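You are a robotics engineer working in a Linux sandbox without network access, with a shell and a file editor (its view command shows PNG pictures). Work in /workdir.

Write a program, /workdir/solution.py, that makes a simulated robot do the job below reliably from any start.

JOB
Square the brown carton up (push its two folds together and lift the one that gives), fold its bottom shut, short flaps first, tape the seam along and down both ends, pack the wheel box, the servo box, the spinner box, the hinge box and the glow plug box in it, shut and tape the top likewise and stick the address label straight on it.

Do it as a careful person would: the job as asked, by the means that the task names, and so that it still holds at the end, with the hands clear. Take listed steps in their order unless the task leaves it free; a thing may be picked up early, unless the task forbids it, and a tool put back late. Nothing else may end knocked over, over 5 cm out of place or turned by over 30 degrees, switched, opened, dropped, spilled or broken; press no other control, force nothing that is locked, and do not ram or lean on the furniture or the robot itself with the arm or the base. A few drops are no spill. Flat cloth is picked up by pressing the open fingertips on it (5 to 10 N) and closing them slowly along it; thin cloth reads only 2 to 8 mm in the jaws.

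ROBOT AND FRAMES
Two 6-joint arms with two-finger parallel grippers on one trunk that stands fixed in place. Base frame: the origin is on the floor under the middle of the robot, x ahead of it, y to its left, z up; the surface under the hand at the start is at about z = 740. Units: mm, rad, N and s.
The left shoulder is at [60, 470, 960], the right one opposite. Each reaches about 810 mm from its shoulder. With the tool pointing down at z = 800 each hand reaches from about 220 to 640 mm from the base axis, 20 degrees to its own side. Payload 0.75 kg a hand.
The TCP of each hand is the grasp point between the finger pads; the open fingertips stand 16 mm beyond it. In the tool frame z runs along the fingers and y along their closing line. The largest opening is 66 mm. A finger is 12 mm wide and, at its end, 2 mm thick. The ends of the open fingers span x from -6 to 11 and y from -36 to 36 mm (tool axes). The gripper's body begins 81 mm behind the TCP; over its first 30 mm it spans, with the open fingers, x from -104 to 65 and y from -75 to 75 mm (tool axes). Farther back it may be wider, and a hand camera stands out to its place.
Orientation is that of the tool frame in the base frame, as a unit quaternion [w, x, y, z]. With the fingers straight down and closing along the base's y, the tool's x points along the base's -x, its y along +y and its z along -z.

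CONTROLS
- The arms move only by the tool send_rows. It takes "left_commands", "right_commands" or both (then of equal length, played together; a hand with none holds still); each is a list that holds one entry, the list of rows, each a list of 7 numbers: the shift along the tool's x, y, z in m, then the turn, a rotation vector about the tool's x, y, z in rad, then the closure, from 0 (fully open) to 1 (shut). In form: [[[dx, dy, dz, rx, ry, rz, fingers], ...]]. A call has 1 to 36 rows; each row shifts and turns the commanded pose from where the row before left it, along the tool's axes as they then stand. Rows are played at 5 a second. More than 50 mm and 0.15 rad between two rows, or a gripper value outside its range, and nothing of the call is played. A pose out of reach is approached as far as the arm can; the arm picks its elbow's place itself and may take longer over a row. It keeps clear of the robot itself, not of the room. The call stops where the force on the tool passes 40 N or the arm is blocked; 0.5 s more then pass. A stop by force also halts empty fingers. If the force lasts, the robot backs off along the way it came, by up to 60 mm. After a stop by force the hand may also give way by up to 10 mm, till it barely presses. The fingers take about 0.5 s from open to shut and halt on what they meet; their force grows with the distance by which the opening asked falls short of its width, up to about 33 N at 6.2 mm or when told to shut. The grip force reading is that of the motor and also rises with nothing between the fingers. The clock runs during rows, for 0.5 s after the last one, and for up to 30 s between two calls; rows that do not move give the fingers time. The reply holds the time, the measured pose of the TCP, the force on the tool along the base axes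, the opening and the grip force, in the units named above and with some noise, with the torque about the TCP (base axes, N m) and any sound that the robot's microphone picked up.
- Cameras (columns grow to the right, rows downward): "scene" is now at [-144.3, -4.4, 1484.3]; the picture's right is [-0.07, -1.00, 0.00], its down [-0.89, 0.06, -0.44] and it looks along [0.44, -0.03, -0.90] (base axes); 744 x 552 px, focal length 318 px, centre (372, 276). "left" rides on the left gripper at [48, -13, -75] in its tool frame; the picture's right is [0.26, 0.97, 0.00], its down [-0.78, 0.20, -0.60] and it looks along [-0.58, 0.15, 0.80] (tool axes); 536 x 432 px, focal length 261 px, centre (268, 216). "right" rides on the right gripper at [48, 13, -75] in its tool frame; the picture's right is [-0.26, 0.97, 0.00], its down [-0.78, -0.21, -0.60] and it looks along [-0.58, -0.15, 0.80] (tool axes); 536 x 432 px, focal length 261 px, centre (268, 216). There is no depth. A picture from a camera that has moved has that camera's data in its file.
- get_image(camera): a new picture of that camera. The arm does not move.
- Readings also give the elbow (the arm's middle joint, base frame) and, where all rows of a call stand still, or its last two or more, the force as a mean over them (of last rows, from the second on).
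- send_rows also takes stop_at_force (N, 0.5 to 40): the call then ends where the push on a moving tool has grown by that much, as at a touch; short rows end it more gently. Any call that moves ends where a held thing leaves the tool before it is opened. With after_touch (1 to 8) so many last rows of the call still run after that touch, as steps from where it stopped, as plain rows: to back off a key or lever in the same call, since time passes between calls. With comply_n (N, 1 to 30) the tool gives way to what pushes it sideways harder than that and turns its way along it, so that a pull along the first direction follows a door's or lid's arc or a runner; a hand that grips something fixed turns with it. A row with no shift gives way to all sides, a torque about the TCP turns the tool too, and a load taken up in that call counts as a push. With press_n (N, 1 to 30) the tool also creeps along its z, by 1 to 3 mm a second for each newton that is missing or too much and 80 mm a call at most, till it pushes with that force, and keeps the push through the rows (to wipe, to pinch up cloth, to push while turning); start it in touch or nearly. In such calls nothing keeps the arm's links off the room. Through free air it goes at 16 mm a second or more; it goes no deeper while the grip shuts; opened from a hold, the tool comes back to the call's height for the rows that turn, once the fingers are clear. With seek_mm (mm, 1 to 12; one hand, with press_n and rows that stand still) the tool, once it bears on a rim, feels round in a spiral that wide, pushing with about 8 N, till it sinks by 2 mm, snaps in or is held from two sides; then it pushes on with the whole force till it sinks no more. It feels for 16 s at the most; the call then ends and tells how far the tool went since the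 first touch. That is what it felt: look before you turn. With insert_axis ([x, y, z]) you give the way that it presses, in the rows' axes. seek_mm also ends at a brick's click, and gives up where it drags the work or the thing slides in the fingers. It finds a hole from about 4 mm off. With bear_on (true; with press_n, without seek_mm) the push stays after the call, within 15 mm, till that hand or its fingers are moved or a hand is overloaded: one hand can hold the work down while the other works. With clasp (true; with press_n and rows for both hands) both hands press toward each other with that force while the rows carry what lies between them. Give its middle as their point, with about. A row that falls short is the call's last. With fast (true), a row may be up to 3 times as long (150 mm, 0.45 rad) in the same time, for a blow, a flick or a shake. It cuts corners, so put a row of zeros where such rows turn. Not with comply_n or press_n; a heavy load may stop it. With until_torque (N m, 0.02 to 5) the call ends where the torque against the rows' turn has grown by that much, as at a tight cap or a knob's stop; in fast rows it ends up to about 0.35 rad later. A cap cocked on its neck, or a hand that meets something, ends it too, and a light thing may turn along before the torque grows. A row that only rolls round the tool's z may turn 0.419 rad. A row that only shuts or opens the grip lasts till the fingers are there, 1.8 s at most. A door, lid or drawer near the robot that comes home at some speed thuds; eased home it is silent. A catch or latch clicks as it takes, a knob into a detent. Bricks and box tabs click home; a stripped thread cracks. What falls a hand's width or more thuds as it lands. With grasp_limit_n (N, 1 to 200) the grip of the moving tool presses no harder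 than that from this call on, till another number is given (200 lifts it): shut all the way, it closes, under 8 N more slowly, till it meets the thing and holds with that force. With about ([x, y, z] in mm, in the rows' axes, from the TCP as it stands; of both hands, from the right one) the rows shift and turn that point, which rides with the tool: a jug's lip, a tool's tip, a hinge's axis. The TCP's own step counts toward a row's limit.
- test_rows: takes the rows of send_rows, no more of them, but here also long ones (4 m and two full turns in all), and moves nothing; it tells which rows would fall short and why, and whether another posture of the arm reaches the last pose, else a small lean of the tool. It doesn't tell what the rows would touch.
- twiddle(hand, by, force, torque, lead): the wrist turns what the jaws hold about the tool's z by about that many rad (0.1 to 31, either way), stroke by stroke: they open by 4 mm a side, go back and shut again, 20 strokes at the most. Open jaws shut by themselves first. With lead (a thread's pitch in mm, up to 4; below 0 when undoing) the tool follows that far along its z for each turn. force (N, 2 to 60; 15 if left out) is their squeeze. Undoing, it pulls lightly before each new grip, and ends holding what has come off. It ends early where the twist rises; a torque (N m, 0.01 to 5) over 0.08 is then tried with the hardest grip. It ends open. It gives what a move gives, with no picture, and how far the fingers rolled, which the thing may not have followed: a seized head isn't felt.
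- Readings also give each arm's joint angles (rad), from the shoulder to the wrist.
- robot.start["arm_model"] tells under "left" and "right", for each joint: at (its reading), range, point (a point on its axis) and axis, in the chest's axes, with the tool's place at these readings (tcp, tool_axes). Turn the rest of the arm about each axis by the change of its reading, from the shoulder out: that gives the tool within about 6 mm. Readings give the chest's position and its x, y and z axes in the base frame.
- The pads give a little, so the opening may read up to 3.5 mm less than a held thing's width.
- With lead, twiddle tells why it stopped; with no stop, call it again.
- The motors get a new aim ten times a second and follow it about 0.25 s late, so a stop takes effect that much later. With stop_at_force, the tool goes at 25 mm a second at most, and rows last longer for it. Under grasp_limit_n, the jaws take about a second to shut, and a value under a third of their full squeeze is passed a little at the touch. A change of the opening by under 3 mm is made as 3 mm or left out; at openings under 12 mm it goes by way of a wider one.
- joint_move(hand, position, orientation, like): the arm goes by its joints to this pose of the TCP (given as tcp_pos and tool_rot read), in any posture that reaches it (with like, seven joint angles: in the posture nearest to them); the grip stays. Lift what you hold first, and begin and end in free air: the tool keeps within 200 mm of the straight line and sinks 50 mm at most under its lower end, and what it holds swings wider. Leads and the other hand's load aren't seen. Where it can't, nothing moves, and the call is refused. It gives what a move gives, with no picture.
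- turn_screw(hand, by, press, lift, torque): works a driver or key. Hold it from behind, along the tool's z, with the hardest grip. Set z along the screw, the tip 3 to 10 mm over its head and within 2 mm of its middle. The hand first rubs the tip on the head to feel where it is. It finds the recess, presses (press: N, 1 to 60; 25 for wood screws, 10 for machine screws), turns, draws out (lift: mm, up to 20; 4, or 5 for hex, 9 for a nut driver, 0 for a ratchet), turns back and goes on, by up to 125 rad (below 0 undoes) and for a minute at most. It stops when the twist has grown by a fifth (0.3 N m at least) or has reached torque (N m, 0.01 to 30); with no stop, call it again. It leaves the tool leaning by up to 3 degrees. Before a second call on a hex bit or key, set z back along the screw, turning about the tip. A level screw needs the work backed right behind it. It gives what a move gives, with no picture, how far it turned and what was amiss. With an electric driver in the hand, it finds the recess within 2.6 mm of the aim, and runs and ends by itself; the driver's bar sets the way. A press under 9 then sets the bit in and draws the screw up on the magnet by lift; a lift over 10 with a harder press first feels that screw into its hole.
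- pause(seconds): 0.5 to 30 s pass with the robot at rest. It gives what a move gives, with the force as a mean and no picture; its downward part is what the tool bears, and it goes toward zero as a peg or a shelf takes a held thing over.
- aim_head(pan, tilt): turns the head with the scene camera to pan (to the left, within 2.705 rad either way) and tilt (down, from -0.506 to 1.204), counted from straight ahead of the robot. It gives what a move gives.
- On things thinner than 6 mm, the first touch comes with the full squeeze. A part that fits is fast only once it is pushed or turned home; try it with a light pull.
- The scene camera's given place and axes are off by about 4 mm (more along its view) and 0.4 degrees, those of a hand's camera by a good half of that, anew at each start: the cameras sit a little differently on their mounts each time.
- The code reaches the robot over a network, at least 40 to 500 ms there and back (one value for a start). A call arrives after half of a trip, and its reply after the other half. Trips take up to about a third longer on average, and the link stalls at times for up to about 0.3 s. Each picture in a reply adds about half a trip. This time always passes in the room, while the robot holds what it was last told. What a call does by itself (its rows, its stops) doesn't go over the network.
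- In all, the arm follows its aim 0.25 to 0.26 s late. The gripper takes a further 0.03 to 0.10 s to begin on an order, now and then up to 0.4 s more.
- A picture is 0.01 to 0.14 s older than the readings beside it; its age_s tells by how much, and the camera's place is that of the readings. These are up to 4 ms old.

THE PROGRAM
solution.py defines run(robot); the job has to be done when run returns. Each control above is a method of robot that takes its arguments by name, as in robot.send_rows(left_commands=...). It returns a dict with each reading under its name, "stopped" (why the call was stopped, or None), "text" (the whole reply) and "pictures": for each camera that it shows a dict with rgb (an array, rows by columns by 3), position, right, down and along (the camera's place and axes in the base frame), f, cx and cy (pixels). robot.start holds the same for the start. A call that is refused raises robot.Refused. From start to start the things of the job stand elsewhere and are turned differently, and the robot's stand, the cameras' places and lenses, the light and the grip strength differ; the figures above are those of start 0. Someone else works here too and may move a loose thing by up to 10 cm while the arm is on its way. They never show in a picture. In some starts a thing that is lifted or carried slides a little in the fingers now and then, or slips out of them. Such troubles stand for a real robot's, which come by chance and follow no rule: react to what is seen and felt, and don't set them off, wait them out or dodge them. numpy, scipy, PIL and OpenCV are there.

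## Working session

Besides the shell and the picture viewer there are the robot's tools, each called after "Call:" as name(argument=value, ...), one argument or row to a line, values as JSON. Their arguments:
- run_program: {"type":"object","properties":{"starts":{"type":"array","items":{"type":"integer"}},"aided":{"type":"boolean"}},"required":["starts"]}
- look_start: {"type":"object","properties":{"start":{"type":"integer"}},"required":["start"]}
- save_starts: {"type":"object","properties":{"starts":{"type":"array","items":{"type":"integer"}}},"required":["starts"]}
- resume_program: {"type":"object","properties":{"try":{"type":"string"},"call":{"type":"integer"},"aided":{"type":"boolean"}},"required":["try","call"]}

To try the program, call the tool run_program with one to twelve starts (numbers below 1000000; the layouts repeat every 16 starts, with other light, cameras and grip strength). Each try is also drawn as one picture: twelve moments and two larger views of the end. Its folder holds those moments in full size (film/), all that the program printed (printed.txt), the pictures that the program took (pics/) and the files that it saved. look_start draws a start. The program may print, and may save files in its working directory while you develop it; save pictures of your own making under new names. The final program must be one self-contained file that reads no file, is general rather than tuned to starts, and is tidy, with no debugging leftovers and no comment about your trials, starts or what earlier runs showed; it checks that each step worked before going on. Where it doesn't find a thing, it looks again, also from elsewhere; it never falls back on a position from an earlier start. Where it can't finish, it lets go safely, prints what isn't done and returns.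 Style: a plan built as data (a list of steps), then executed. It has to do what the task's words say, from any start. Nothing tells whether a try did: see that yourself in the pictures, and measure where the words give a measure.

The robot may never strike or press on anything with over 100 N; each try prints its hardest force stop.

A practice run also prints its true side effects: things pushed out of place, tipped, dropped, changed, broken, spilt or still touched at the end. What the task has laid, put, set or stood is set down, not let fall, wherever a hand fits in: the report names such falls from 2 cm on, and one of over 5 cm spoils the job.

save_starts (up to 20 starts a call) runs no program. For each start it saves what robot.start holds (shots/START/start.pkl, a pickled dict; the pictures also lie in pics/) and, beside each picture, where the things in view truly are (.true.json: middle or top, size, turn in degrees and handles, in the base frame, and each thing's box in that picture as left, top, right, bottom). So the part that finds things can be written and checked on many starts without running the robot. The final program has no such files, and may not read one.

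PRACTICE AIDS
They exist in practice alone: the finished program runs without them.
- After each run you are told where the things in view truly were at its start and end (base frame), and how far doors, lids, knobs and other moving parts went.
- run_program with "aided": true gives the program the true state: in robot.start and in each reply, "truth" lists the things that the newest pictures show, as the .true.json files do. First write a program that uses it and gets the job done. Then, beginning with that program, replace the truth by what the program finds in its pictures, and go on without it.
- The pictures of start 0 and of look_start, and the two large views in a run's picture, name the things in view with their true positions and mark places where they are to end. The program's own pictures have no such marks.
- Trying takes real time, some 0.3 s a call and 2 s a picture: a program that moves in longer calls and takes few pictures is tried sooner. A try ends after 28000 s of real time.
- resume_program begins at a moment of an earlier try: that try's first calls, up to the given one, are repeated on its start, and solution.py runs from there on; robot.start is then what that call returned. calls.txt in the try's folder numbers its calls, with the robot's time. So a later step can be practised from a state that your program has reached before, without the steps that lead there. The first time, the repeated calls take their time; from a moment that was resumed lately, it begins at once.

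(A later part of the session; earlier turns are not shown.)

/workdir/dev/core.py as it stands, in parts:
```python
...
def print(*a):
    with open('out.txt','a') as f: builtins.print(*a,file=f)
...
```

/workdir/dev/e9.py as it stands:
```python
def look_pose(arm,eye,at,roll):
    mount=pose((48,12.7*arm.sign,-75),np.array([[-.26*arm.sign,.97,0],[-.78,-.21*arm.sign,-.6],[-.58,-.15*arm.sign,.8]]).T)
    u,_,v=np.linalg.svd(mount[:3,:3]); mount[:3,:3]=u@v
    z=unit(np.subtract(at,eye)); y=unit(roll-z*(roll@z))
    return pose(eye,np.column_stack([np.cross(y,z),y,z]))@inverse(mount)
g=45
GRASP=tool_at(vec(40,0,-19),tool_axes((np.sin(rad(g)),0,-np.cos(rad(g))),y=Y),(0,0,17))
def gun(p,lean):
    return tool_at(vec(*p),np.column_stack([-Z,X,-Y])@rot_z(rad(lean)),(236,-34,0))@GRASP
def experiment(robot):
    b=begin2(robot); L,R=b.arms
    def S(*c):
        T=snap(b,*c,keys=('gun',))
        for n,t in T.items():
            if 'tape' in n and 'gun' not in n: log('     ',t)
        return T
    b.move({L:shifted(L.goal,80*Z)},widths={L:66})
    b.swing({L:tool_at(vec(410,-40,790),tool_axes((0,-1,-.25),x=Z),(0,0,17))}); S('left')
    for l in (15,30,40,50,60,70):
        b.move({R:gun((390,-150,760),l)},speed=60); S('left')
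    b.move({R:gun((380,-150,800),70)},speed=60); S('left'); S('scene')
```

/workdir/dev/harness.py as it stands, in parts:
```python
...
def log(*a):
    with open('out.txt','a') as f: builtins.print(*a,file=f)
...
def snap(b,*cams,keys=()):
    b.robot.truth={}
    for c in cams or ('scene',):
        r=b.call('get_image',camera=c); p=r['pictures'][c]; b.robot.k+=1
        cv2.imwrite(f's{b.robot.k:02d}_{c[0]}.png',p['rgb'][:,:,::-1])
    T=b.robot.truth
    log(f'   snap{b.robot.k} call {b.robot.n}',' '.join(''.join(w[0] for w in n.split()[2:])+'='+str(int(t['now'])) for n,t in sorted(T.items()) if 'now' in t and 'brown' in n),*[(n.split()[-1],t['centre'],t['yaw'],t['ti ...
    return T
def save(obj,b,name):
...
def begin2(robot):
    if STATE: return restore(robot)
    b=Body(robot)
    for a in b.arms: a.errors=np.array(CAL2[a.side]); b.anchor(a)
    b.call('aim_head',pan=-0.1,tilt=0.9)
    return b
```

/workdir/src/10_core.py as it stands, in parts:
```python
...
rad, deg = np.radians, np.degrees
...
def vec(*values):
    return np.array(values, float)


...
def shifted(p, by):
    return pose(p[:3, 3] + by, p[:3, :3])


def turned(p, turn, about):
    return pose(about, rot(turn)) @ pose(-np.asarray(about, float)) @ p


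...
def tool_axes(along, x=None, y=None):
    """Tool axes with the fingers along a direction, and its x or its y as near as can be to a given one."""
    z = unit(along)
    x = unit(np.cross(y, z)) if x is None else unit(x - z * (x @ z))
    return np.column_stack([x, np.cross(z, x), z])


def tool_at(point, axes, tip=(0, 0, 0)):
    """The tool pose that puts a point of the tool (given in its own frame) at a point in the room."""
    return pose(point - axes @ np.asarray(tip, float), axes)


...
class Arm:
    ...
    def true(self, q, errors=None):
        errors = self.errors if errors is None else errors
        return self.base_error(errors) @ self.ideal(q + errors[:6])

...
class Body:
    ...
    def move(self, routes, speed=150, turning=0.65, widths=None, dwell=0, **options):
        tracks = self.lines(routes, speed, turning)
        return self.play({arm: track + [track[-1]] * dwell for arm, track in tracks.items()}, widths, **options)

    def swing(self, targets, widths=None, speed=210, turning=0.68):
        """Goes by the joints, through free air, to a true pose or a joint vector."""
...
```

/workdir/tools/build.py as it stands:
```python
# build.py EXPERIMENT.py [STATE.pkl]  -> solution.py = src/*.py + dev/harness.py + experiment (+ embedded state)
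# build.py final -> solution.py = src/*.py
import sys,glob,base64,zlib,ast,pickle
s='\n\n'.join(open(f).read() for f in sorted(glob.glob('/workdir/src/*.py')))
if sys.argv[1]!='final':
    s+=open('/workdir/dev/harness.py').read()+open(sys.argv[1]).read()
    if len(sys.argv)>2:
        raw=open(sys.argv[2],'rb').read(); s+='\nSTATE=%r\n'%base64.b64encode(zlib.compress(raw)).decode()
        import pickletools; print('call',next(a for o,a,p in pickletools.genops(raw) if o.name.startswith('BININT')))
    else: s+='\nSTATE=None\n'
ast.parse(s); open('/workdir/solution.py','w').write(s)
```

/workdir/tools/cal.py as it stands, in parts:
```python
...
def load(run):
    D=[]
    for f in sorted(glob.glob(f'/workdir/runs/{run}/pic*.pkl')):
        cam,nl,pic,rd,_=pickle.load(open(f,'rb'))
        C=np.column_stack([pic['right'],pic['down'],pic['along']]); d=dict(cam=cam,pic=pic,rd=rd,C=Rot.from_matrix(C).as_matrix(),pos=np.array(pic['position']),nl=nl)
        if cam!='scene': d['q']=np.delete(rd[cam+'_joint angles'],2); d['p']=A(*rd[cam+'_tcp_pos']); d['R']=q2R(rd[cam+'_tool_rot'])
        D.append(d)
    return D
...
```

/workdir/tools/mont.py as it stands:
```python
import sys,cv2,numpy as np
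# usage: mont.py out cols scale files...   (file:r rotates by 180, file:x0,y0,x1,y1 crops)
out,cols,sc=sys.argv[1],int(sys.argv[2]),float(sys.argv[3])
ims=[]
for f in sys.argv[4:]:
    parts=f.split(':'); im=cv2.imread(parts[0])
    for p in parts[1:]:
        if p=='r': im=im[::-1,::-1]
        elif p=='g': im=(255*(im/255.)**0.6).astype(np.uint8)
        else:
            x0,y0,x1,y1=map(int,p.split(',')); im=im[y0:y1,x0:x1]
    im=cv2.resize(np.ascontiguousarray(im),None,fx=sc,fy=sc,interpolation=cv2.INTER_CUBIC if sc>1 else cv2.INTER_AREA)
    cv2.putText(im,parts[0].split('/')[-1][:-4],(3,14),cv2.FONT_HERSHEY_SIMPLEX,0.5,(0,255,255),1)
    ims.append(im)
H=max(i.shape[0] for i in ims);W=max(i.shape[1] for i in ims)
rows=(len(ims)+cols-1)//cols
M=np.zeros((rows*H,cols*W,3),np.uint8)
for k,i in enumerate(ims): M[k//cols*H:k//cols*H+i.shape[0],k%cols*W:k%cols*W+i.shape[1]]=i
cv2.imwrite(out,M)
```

View /workdir/v/a.png

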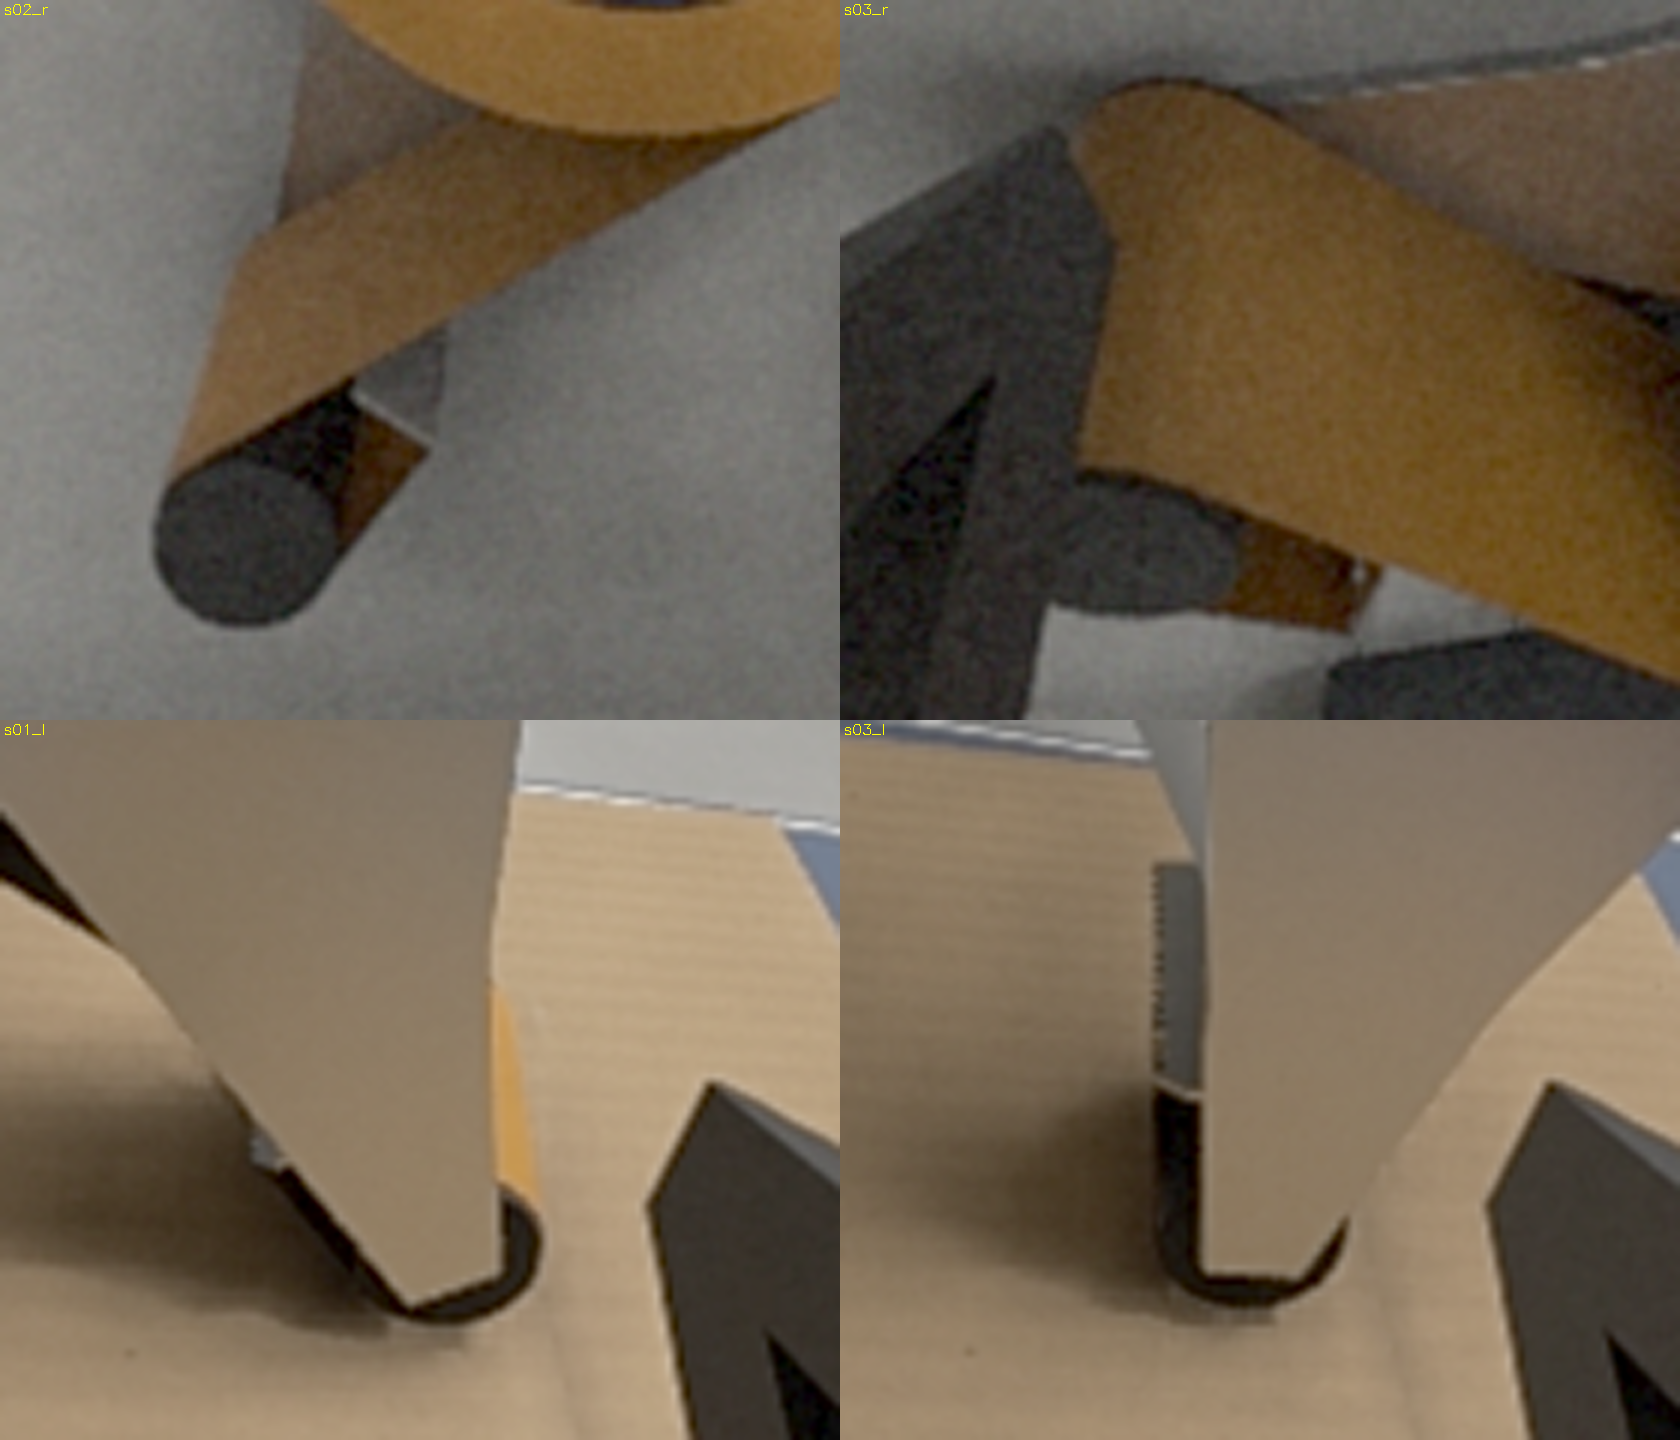

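```bash
cd /workdir && python3 - <<'E'
s=open('dev/e8.py').read()
s=s[:s.index('def experiment')]+'''def experiment(robot):
    b=begin2(robot); L,R=b.arms
    def S(*c):
        T=snap(b,*c,keys=('gun',))
        for n,t in T.items():
            if 'tape' in n and 'gun' not in n: log('     ',t)
        return T
    b.move({L:shifted(L.goal,100*Z),R:gun((480,-150,820),0)},widths={L:66})
    b.swing({L:tool_at(vec(470,-50,865),tool_axes((0,-1,-.25),x=Z),(0,0,17))})
    b.move({R:gun((520,-150,790),30)}); S('left')
    b.move({R:gun((520,-150,760),30)},speed=30); S('left')
    for x in (510,490,450):
        b.move({R:gun((x,-150,760),30)},speed=40); S('left')
    save(b,b,'drag')
    for l in (0,-30,-50):
        b.move({R:gun((450,-150,762),l)},speed=60); S('left')
    b.move({R:gun((430,-150,800),-30)},speed=60); S('left'); S('scene')
'''
open('dev/e9.py','w').write(s)
E
python3 tools/build.py dev/e9.py runs/021_start2/state_gun.pkl
```

```text
call 19
```

Call:
resume_program(
  try="021_start2",
  call=19,
  aided=true,
)

```text
start 2: the program ran to its end; ended at 46 s after 14 calls; force stops 0; side effects: sc gun is still touched; picture: runs/024_start2/film.png
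truly, at the start (base frame, mm): brown carton middle [420.0, -10.0, 742.0], turned -90.0 degrees; wheel box middle [407.0, 209.0, 753.0], turned 68.0 degrees; brown carton inside top [375.0, -10.0, 818.0], turned -90.0 degrees; servo box middle [318.0, 365.0, 755.0], turned -176.0 degrees; spinner box middle [278.0, 212.0, 760.0], turned 89.0 degrees; hinge box middle [498.0, 342.0, 750.0], turned -34.0 degrees; glow plug box middle [283.0, 283.0, 751.0], turned 179.0 degrees; address label middle [555.0, -375.0, 815.0], turned -90.0 degrees; brown carton front bottom flap middle [331.0, -10.0, 742.0], turned to 0.0 degrees (shut 90.0, open 0.0); brown carton left bottom flap middle [335.0, 25.0, 748.0], turned to 0.0 degrees (shut 90.0, open 0.0); brown carton back bottom flap middle [331.0, -160.0, 751.0], turned to 0.0 degrees (shut 90.0, open 0.0); brown carton left wall middle [420.0, 25.0, 748.0], turned to 2.0 degrees (shut 90.0, open 0.0); brown carton back wall middle [420.0, -160.0, 751.0], turned to 178.0 degrees (shut 90.0, open 0.0); brown carton left top flap middle [505.0, 25.0, 748.0], turned to 0.0 degrees (shut 90.0, open 0.0); brown carton front top flap middle [509.0, -10.0, 742.0], turned to 0.0 degrees (shut 90.0, open 0.0); brown carton back top flap middle [509.0, -160.0, 751.0], turned to 0.0 degrees (shut 90.0, open 0.0)
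truly, at the end (base frame, mm): wheel box middle [406.0, 208.0, 753.0], turned 68.0 degrees; brown carton inside top [375.0, -13.0, 822.0], turned -90.0 degrees; servo box middle [318.0, 365.0, 755.0], turned -176.0 degrees; spinner box middle [278.0, 212.0, 760.0], turned 89.0 degrees; hinge box middle [498.0, 342.0, 750.0], turned -34.0 degrees; glow plug box middle [283.0, 283.0, 751.0], turned 179.0 degrees; address label middle [555.0, -375.0, 815.0], turned -90.0 degrees; blue tape gun middle [502.0, -144.0, 906.0], turned 79.0 degrees; brown carton front top flap middle [509.0, -10.0, 746.0], turned to 0.0 degrees (shut 90.0, open 0.0); brown carton left top flap middle [505.0, 25.0, 753.0], turned to 0.0 degrees (shut 90.0, open 0.0); brown carton left wall middle [420.0, 25.0, 753.0], turned to 2.0 degrees (shut 90.0, open 0.0); carton leaflet middle [627.0, -65.0, 885.0], turned -90.0 degrees; brown carton back top flap middle [509.0, -160.0, 749.0], turned to 0.4 degrees (shut 90.0, open 0.0); brown carton back wall middle [420.0, -160.0, 749.0], turned to 178.0 degrees (shut 90.0, open 0.0); brown carton left bottom flap middle [335.0, 25.0, 753.0], turned to 0.0 degrees (shut 90.0, open 0.0); brown carton front bottom flap middle [331.0, -10.0, 746.0], turned to -0.0 degrees (shut 90.0, open 0.0)
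truly, parts that move: brown carton front bottom flap turns from 90 (shut) to 0 (open) degrees: 0 at the start, 0 to 0 on the way, -0 at the end; brown carton left bottom flap turns from 90 (shut) to 0 (open) degrees: 0 at the start, 0 to 0 on the way, 0 at the end; brown carton back bottom flap turns from 90 (shut) to 0 (open) degrees: 0 at the start, 0 to 0 on the way, 0 at the end; brown carton left wall turns from 90 (shut) to 0 (open) degrees: 2 at the start, 2 to 2 on the way, 2 at the end; brown carton back wall turns from 90 (shut) to 0 (open) degrees: 178 at the start, 178 to 178 on the way, 178 at the end; brown carton left top flap turns from 90 (shut) to 0 (open) degrees: 0 at the start, 0 to 0 on the way, 0 at the end; brown carton front top flap turns from 90 (shut) to 0 (open) degrees: 0 at the start, 0 to 0 on the way, 0 at the end; brown carton back top flap turns from 90 (shut) to 0 (open) degrees: 0 at the start, 0 to 0.5 on the way, 0.4 at the end
```

```bash
cd /workdir && D=$(tools/last) && cat $D/out.txt && python3 tools/mont.py v/a.png 3 1.1 $(for f in $D/s0[1-9]_*.png; do echo $f:g; done)
```

```text
 20    31s l goal [420.  22. 857.] err [-1.  -1.9 -1.7] 0.2 F [-0.2 -0.6 -3.7] w 66.1 g 0.1 
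 20    31s r goal [ 514. -143. 1028.] err [  0.9  -0.9 -11. ] 1.5 F [-10.4  -4.   -6.6] w 21.6 g 32.8 
 21    33s l goal [470. -34. 869.] err [-0.9  0.3 -0.5] 0.6 F [-7.7  4.6  3.7] w 66.1 g 0.1 
 22    35s r goal [ 445. -143.  987.] err [-1.7 -0.2 -9.8] 2.0 F [ 8.1  3.3 -5. ] w 21.6 g 32.8 
   snap1 call 23 btf=0 bw=178 fbf=0 ftf=0 lbf=0 ltf=0 lw=2 ('gun', [490.0, -145.0, 924.0], 11.0, 94)
 24    37s r goal [ 445. -143.  957.] err [-1.6  2.2  5.2] 1.1 F [0.2 0.9 5.7] w 21.6 g 33.0 
   snap2 call 25 btf=0 bw=178 fbf=0 ftf=0 lbf=0 ltf=0 lw=2 ('gun', [493.0, -141.0, 911.0], 12.0, 95)
 26    38s r goal [ 435. -143.  957.] err [ 0.9 -0.3  4.2] 1.3 F [5.7 2.3 0.4] w 21.6 g 32.8 
   snap3 call 27 btf=0 bw=178 fbf=0 ftf=0 lbf=0 ltf=0 lw=2 ('gun', [486.0, -144.0, 911.0], 11.0, 94)
 28    40s r goal [ 415. -143.  957.] err [1.1 0.1 4.2] 1.2 F [6.8 3.3 0.2] w 21.6 g 33.0 
   snap4 call 29 btf=0 bw=178 fbf=0 ftf=0 lbf=0 ltf=0 lw=2 ('gun', [466.0, -144.0, 911.0], 11.0, 95)
 30    42s r goal [ 375. -143.  957.] err [1.9 0.5 4.2] 1.3 F [6.6 2.4 0.1] w 21.6 g 32.9 
   snap5 call 31 btf=0 bw=178 fbf=0 ftf=0 lbf=0 ltf=0 lw=2 ('gun', [427.0, -143.0, 911.0], 11.0, 94)
== saved drag at call 31 t 42.3
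 32    45s r goal [ 484. -143.  970.] err [0.4 1.6 5.3] 0.7 F [-6.5 -1.2  3.7] w 21.6 g 33.1 
   snap6 call 33 btf=0 bw=178 fbf=0 ftf=0 lbf=0 ltf=0 lw=2 ('gun', [502.0, -144.0, 906.0], 79.0, 94)
Traceback (most recent call last):
  File "solution.py", line 396, in run
    try: experiment(Spy(robot))
         ~~~~~~~~~~^^^^^^^^^^^^
  File "solution.py", line 429, in experiment
    b.move({R:gun((450,-150,762),l)},speed=60); S('left')
    ~~~~~~^^^^^^^^^^^^^^^^^^^^^^^^^^^^^^^^^^^^
  File "solution.py", line 302, in move
    tracks = self.lines(routes, speed, turning)
  File "solution.py", line 298, in lines
    raise Trouble(f'the {arm.side} arm cannot reach {routes[arm][-1][:3, 3].round()}')
sol.Trouble: the right arm cannot reach [ 583. -143.  925.]
```

View /workdir/v/a.png

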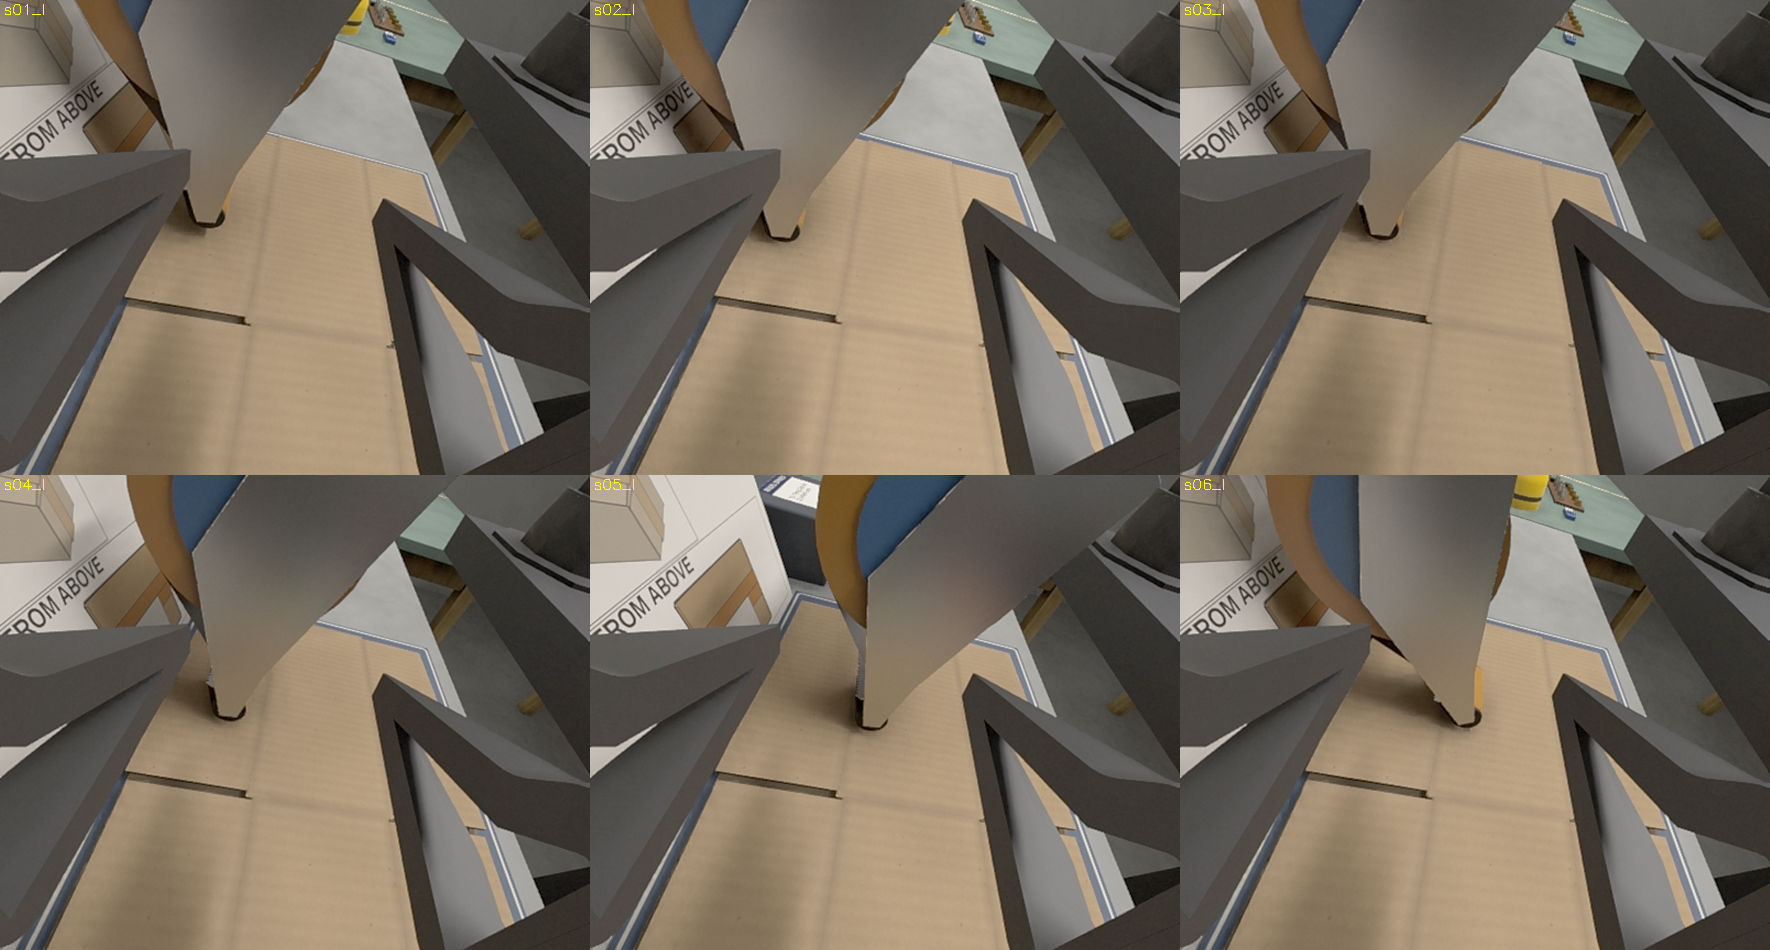

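```bash
cd /workdir && python3 - <<'E'
s=open('dev/e8.py').read()
s=s[:s.index('def experiment')]+'''def experiment(robot):
    b=begin2(robot); L,R=b.arms
    def S(*c):
        T=snap(b,*c,keys=('gun',))
        for n,t in T.items():
            if 'tape' in n and 'gun' not in n: log('     ',t)
        return T
    def G(x,y,z,l,r=-4): return turned(gun((x,y,z),l),rad(r)*X,vec(x,y,z))
    b.move({L:shifted(L.goal,100*Z),R:gun((480,-150,820),0)},widths={L:66})
    b.swing({L:tool_at(vec(470,-50,865),tool_axes((0,-1,-.25),x=Z),(0,0,17))})
    b.move({R:G(510,-150,790,30)})
    b.move({R:G(510,-150,750,30)},speed=30); S('left')
    b.move({R:G(440,-150,750,30)},speed=20); S('left')
    b.move({R:G(440,-150,810,30)},speed=60); S('left')
    b.move({L:tool_at(vec(420,120,875),tool_axes((0,-1,-.25),x=Z),(0,0,17))})
    b.move({R:G(440,25,800,20)}); S('left')
    b.move({R:G(440,25,753,20)},speed=30); S('left')
    b.move({R:G(420,25,753,20)},speed=20); S('left')
    b.move({R:G(385,25,753,20)},speed=20); S('left')
    save(b,b,'drag')
    b.move({R:G(385,25,810,20)},speed=60); S('left'); S('scene')
'''
open('dev/e9.py','w').write(s)
E
python3 tools/build.py dev/e9.py runs/021_start2/state_gun.pkl
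```

```text
call 19
```

Call:
resume_program(
  try="021_start2",
  call=19,
  aided=true,
)

```text
start 2: the program ran to its end; ended at 59 s after 21 calls; force stops 0; side effects: sc gun is still touched; picture: runs/025_start2/film.png
truly, at the start (base frame, mm): brown carton middle [420.0, -10.0, 742.0], turned -90.0 degrees; wheel box middle [407.0, 209.0, 753.0], turned 68.0 degrees; brown carton inside top [375.0, -10.0, 818.0], turned -90.0 degrees; servo box middle [318.0, 365.0, 755.0], turned -176.0 degrees; spinner box middle [278.0, 212.0, 760.0], turned 89.0 degrees; hinge box middle [498.0, 342.0, 750.0], turned -34.0 degrees; glow plug box middle [283.0, 283.0, 751.0], turned 179.0 degrees; address label middle [555.0, -375.0, 815.0], turned -90.0 degrees; brown carton front bottom flap middle [331.0, -10.0, 742.0], turned to 0.0 degrees (shut 90.0, open 0.0); brown carton left bottom flap middle [335.0, 25.0, 748.0], turned to 0.0 degrees (shut 90.0, open 0.0); brown carton back bottom flap middle [331.0, -160.0, 751.0], turned to 0.0 degrees (shut 90.0, open 0.0); brown carton left wall middle [420.0, 25.0, 748.0], turned to 2.0 degrees (shut 90.0, open 0.0); brown carton back wall middle [420.0, -160.0, 751.0], turned to 178.0 degrees (shut 90.0, open 0.0); brown carton left top flap middle [505.0, 25.0, 748.0], turned to 0.0 degrees (shut 90.0, open 0.0); brown carton front top flap middle [509.0, -10.0, 742.0], turned to 0.0 degrees (shut 90.0, open 0.0); brown carton back top flap middle [509.0, -160.0, 751.0], turned to 0.0 degrees (shut 90.0, open 0.0)
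truly, at the end (base frame, mm): brown carton middle [420.0, -10.0, 742.0], turned -90.0 degrees; wheel box middle [406.0, 208.0, 753.0], turned 68.0 degrees; brown carton inside top [375.0, -10.0, 818.0], turned -90.0 degrees; servo box middle [318.0, 365.0, 755.0], turned -176.0 degrees; spinner box middle [278.0, 212.0, 760.0], turned 89.0 degrees; hinge box middle [498.0, 342.0, 750.0], turned -34.0 degrees; glow plug box middle [283.0, 283.0, 751.0], turned 179.0 degrees; address label middle [555.0, -375.0, 815.0], turned -90.0 degrees; blue tape gun middle [381.0, 35.0, 944.0], turned -5.0 degrees; brown carton left wall middle [420.0, 25.0, 748.0], turned to 2.0 degrees (shut 90.0, open 0.0); brown carton left bottom flap middle [335.0, 25.0, 748.0], turned to 0.0 degrees (shut 90.0, open 0.0); brown carton left top flap middle [505.0, 25.0, 748.0], turned to 0.0 degrees (shut 90.0, open 0.0); brown carton front bottom flap middle [331.0, -10.0, 742.0], turned to 0.0 degrees (shut 90.0, open 0.0); brown carton front top flap middle [509.0, -10.0, 742.0], turned to 0.1 degrees (shut 90.0, open 0.0); carton leaflet middle [627.0, -65.0, 885.0], turned -90.0 degrees; brown carton back bottom flap middle [331.0, -160.0, 751.0], turned to 0.0 degrees (shut 90.0, open 0.0)
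truly, parts that move: brown carton front bottom flap turns from 90 (shut) to 0 (open) degrees: 0 at the start, 0 to 0 on the way, 0 at the end; brown carton left bottom flap turns from 90 (shut) to 0 (open) degrees: 0 at the start, 0 to 0 on the way, 0 at the end; brown carton back bottom flap turns from 90 (shut) to 0 (open) degrees: 0 at the start, 0 to 0 on the way, 0 at the end; brown carton left wall turns from 90 (shut) to 0 (open) degrees: 2 at the start, 2 to 2 on the way, 2 at the end; brown carton back wall turns from 90 (shut) to 0 (open) degrees: 178 at the start, 178 to 178 on the way, 178 at the end; brown carton left top flap turns from 90 (shut) to 0 (open) degrees: 0 at the start, 0 to 0 on the way, 0 at the end; brown carton front top flap turns from 90 (shut) to 0 (open) degrees: 0 at the start, 0 to 0.1 on the way, 0.1 at the end; brown carton back top flap turns from 90 (shut) to 0 (open) degrees: 0 at the start, 0 to 0.6 on the way, 0.4 at the end
```

```bash
cd /workdir && D=$(tools/last) && cat $D/out.txt && python3 tools/mont.py v/a.png 3 1.1 $(for f in $D/s0[1-9]_*.png; do echo $f:g; done)
```

```text
 20    31s l goal [420.  22. 857.] err [-1.  -1.8 -1.5] 0.3 F [-0.2 -0.7 -3.6] w 66.1 g 0.1 
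 20    31s r goal [ 514. -143. 1028.] err [  0.8  -1.5 -11.3] 1.5 F [-10.4  -4.   -6.6] w 21.6 g 32.8 
 21    33s l goal [470. -34. 869.] err [-1.8  0.6 -1.1] 0.9 F [-7.6  4.7  3.5] w 66.1 g 0.1 
 22    34s r goal [ 435. -129.  986.] err [ -2.3  -1.1 -10.4] 2.0 F [ 7.5  4.  -5.2] w 21.6 g 33.1 
 23    37s r goal [ 435. -129.  946.] err [ 0.7  3.3 12.7] 2.2 F [ 0.3  0.2 11. ] w 21.6 g 32.5 
   snap1 call 24 btf=0 bw=178 fbf=0 ftf=0 lbf=0 ltf=0 lw=2 ('gun', [487.0, -130.0, 910.0], 5.0, 90)
 25    41s r goal [ 365. -129.  946.] err [ 2.2 -0.3 11.7] 2.3 F [5.2 2.3 3.5] w 21.6 g 33.0 
   snap2 call 26 btf=0 bw=178 fbf=0 ftf=0 lbf=0 ltf=0 lw=2 ('gun', [419.0, -134.0, 910.0], 5.0, 90)
 27    44s r goal [ 365. -129. 1006.] err [-2.7 -0.5 -7.7] 1.4 F [ 0.8  1.2 -9.3] w 21.6 g 33.2 
   snap3 call 28 btf=0 bw=178 fbf=0 ftf=0 lbf=0 ltf=0 lw=2 ('gun', [410.0, -136.0, 946.0], 2.0, 90)
 29    46s l goal [420. 136. 879.] err [ 0.2  1.2 -2.9] 0.4 F [ 5.2 -2.6 -4.5] w 66.1 g 0.0 
 30    48s r goal [ 401.   46. 1006.] err [-0.5 -3.  -9.6] 1.5 F [-5.7 -7.7 -5. ] w 21.6 g 32.8 
   snap4 call 31 bw=178 fbf=0 ftf=0 lbf=0 ltf=0 lw=2 ('carton', [420.0, -10.0, 742.0], -90.0, 0) ('gun', [440.0, 37.0, 937.0], 1.0, 90)
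 32    51s r goal [401.  46. 959.] err [-1.4  3.3 11.1] 1.4 F [ 1.5  2.3 10.4] w 21.6 g 32.9 
   snap5 call 33 bw=178 fbf=0 ftf=0 lbf=0 ltf=0 lw=2 ('carton', [420.0, -10.0, 742.0], -90.0, 0) ('gun', [439.0, 44.0, 912.0], 3.0, 90)
 34    53s r goal [381.  46. 959.] err [ 1.6 -1.8 10.4] 1.7 F [6.3 6.6 3.4] w 21.6 g 33.0 
   snap6 call 35 bw=178 fbf=0 ftf=0 lbf=0 ltf=0 lw=2 ('carton', [420.0, -10.0, 742.0], -90.0, 0) ('gun', [423.0, 38.0, 912.0], 1.0, 90)
 36    56s r goal [346.  46. 959.] err [ 1.2 -2.5 10.3] 1.9 F [6.  5.7 3.5] w 21.6 g 32.8 
   snap7 call 37 bbf=0 fbf=0 ftf=0 lbf=0 ltf=0 lw=2 ('carton', [420.0, -10.0, 742.0], -90.0, 0) ('gun', [388.0, 37.0, 912.0], 2.0, 90)
== saved drag at call 37 t 55.8
 38    58s r goal [ 346.   46. 1016.] err [ -2.9  -2.4 -14. ] 2.0 F [ 0.3  0.4 -8.9] w 21.6 g 32.8 
   snap8 call 39 bbf=0 fbf=0 ftf=0 lbf=0 ltf=0 lw=2 ('carton', [420.0, -10.0, 742.0], -90.0, 0) ('gun', [380.0, 35.0, 943.0], -5.0, 88)
   snap9 call 40 bbf=0 fbf=0 ftf=0 lbf=0 ltf=0 lw=2 ('carton', [420.0, -10.0, 742.0], -90.0, 0) ('gun', [381.0, 35.0, 944.0], -5.0, 88)
```

View /workdir/v/a.png

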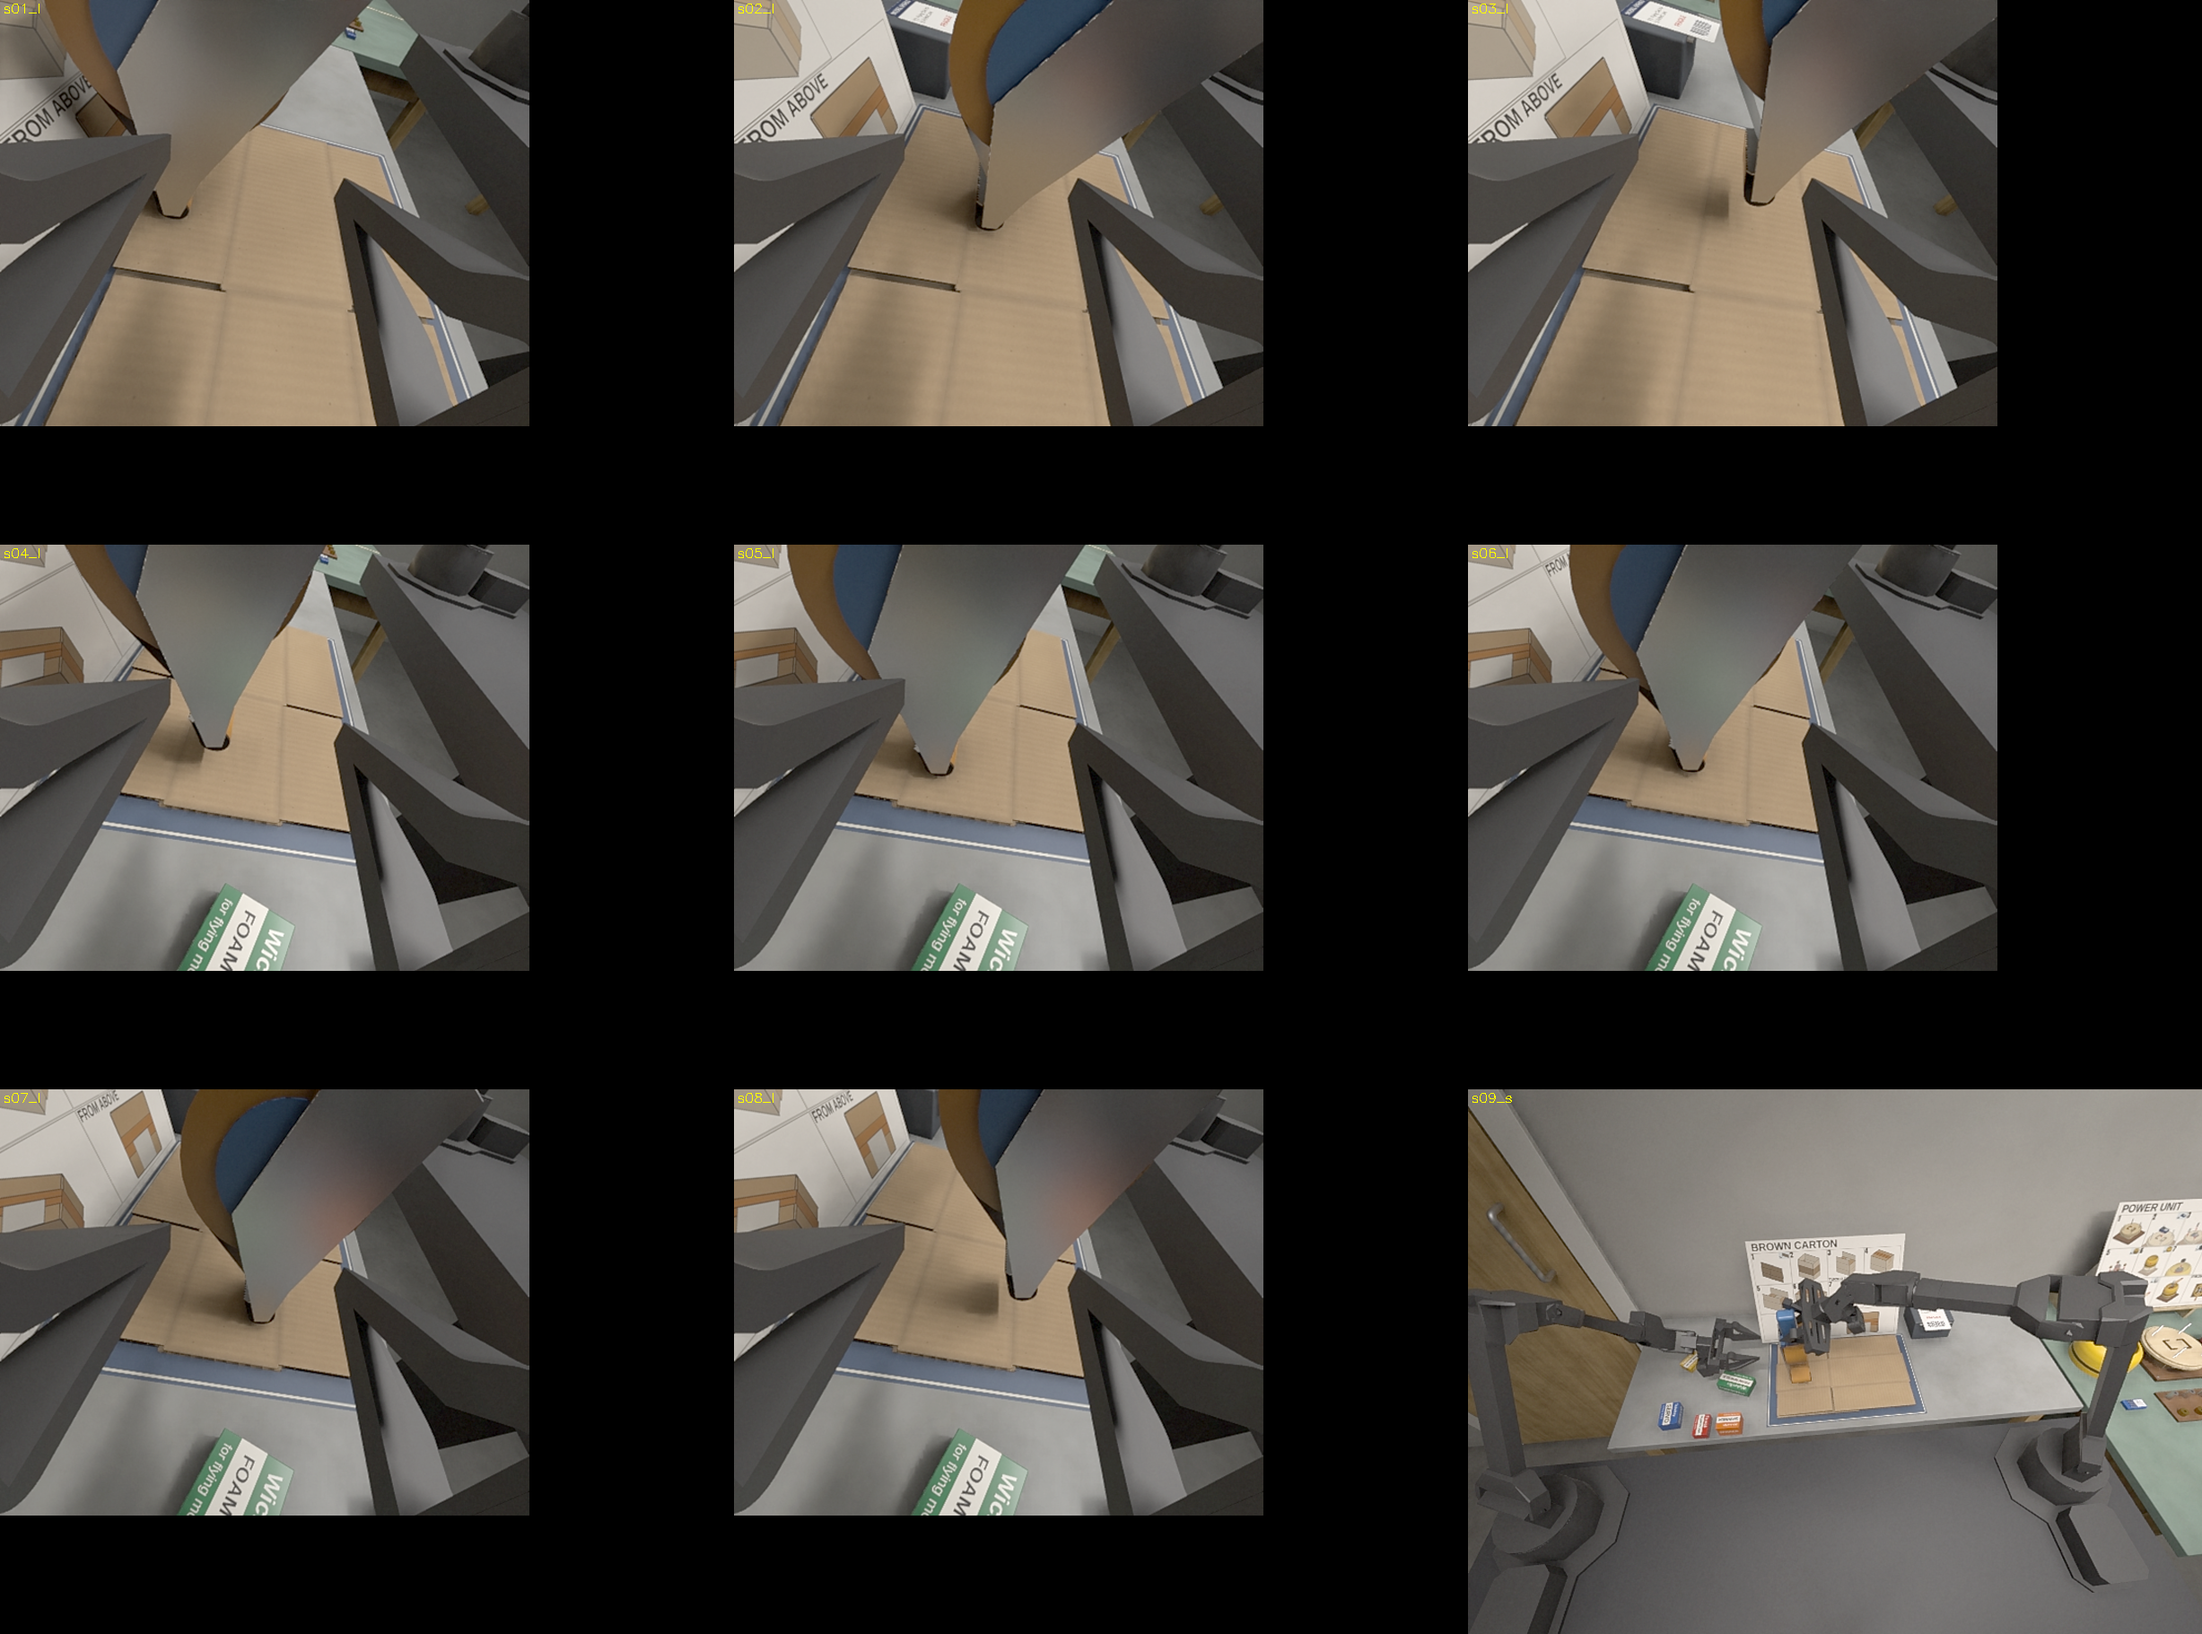

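```bash
cd /workdir
python3 - <<'E'
import json,glob
for n in range(16):
    T={}
    for f in glob.glob(f'/workdir/shots/{n}/pics/*.true.json'):
        d=json.load(open(f)); d=d if isinstance(d,list) else d.get('things',d)
        for t in d: T[t['name']]=t
    g=lambda k:[(round(t['centre'][0]),round(t['centre'][1]),round(t['yaw'])) for m,t in T.items() if m.endswith(k)]
    lf=g('leaflet')
    mat=(lf[0][0]-212,lf[0][1]-20) if lf else None
    print(n,'mat',mat,'carton',*g('brown carton'),'gun',*g('gun'),'label',*g('label'),'boxes',*[b[:2] for b in g(' box')])
E
```

```text
0 mat (365, -185) carton (302, -146, -88) gun label (481, -459, -98) boxes (402, 163) (503, 120) (289, 248) (450, 313) (306, 113)
1 mat (415, -85) carton (390, -51, -84) gun label (580, -358, -95) boxes (320, 283) (311, 160) (396, 377) (572, 258) (588, 356)
2 mat None carton (420, -10, -90) gun label (555, -375, -90) boxes (407, 209) (318, 365) (278, 212) (498, 342) (283, 283)
3 mat None carton (470, 40, -90) gun label (605, -325, -90) boxes (616, 362) (493, 215) (625, 265) (492, 381) (406, 411)
4 mat None carton (433, -78, -78) gun label (528, -418, -77) boxes (517, 237) (351, 334) (432, 138) (639, 247) (549, 136)
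5 mat None carton (363, -101, -84) gun label (497, -424, -90) boxes (461, 102) (334, 187) (586, 213) (451, 233) (338, 284)
6 mat (465, -185) carton (406, -128, -71) gun label (645, -468, -93) boxes (417, 308) (466, 154) (543, 48) (659, 112) (433, 55)
7 mat None carton (420, 40, -90) gun label (555, -325, -90) boxes (530, 240) (312, 287) (565, 348) (464, 398) (349, 394)
8 mat None carton (355, 26, -74) gun label (477, -310, -92) boxes (488, 238) (343, 236) (595, 265) (504, 377) (312, 368)
9 mat None carton (376, 44, -91) gun label (553, -310, -89) boxes (358, 232) (308, 387) (459, 314) (395, 455) (613, 402)
10 mat None carton (516, -38, -87) gun label (607, -408, -101) boxes (396, 140) (444, 253) (536, 239) (637, 283) (529, 126)
11 mat (415, -85) carton (420, -10, -90) gun label (555, -375, -90) boxes (415, 152) (301, 141) (399, 339) (558, 328) (283, 345)
12 mat None carton (473, 3, -93) gun label (671, -352, -91) boxes (507, 196) (511, 380) (401, 241) (705, 275) (503, 285)
13 mat None carton gun (454, -518, 5) label (555, -375, -90) boxes (444, 395) (499, 232) (543, 343) (404, 263) (286, 374)
14 mat None carton (450, 114, -76) gun label (654, -303, -93) boxes (656, 260) (417, 490) (635, 359) (527, 392) (485, 292)
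15 mat None carton (470, 90, -90) gun label (605, -275, -90) boxes (593, 424) (423, 299) (333, 334) (342, 470) (435, 464)
```

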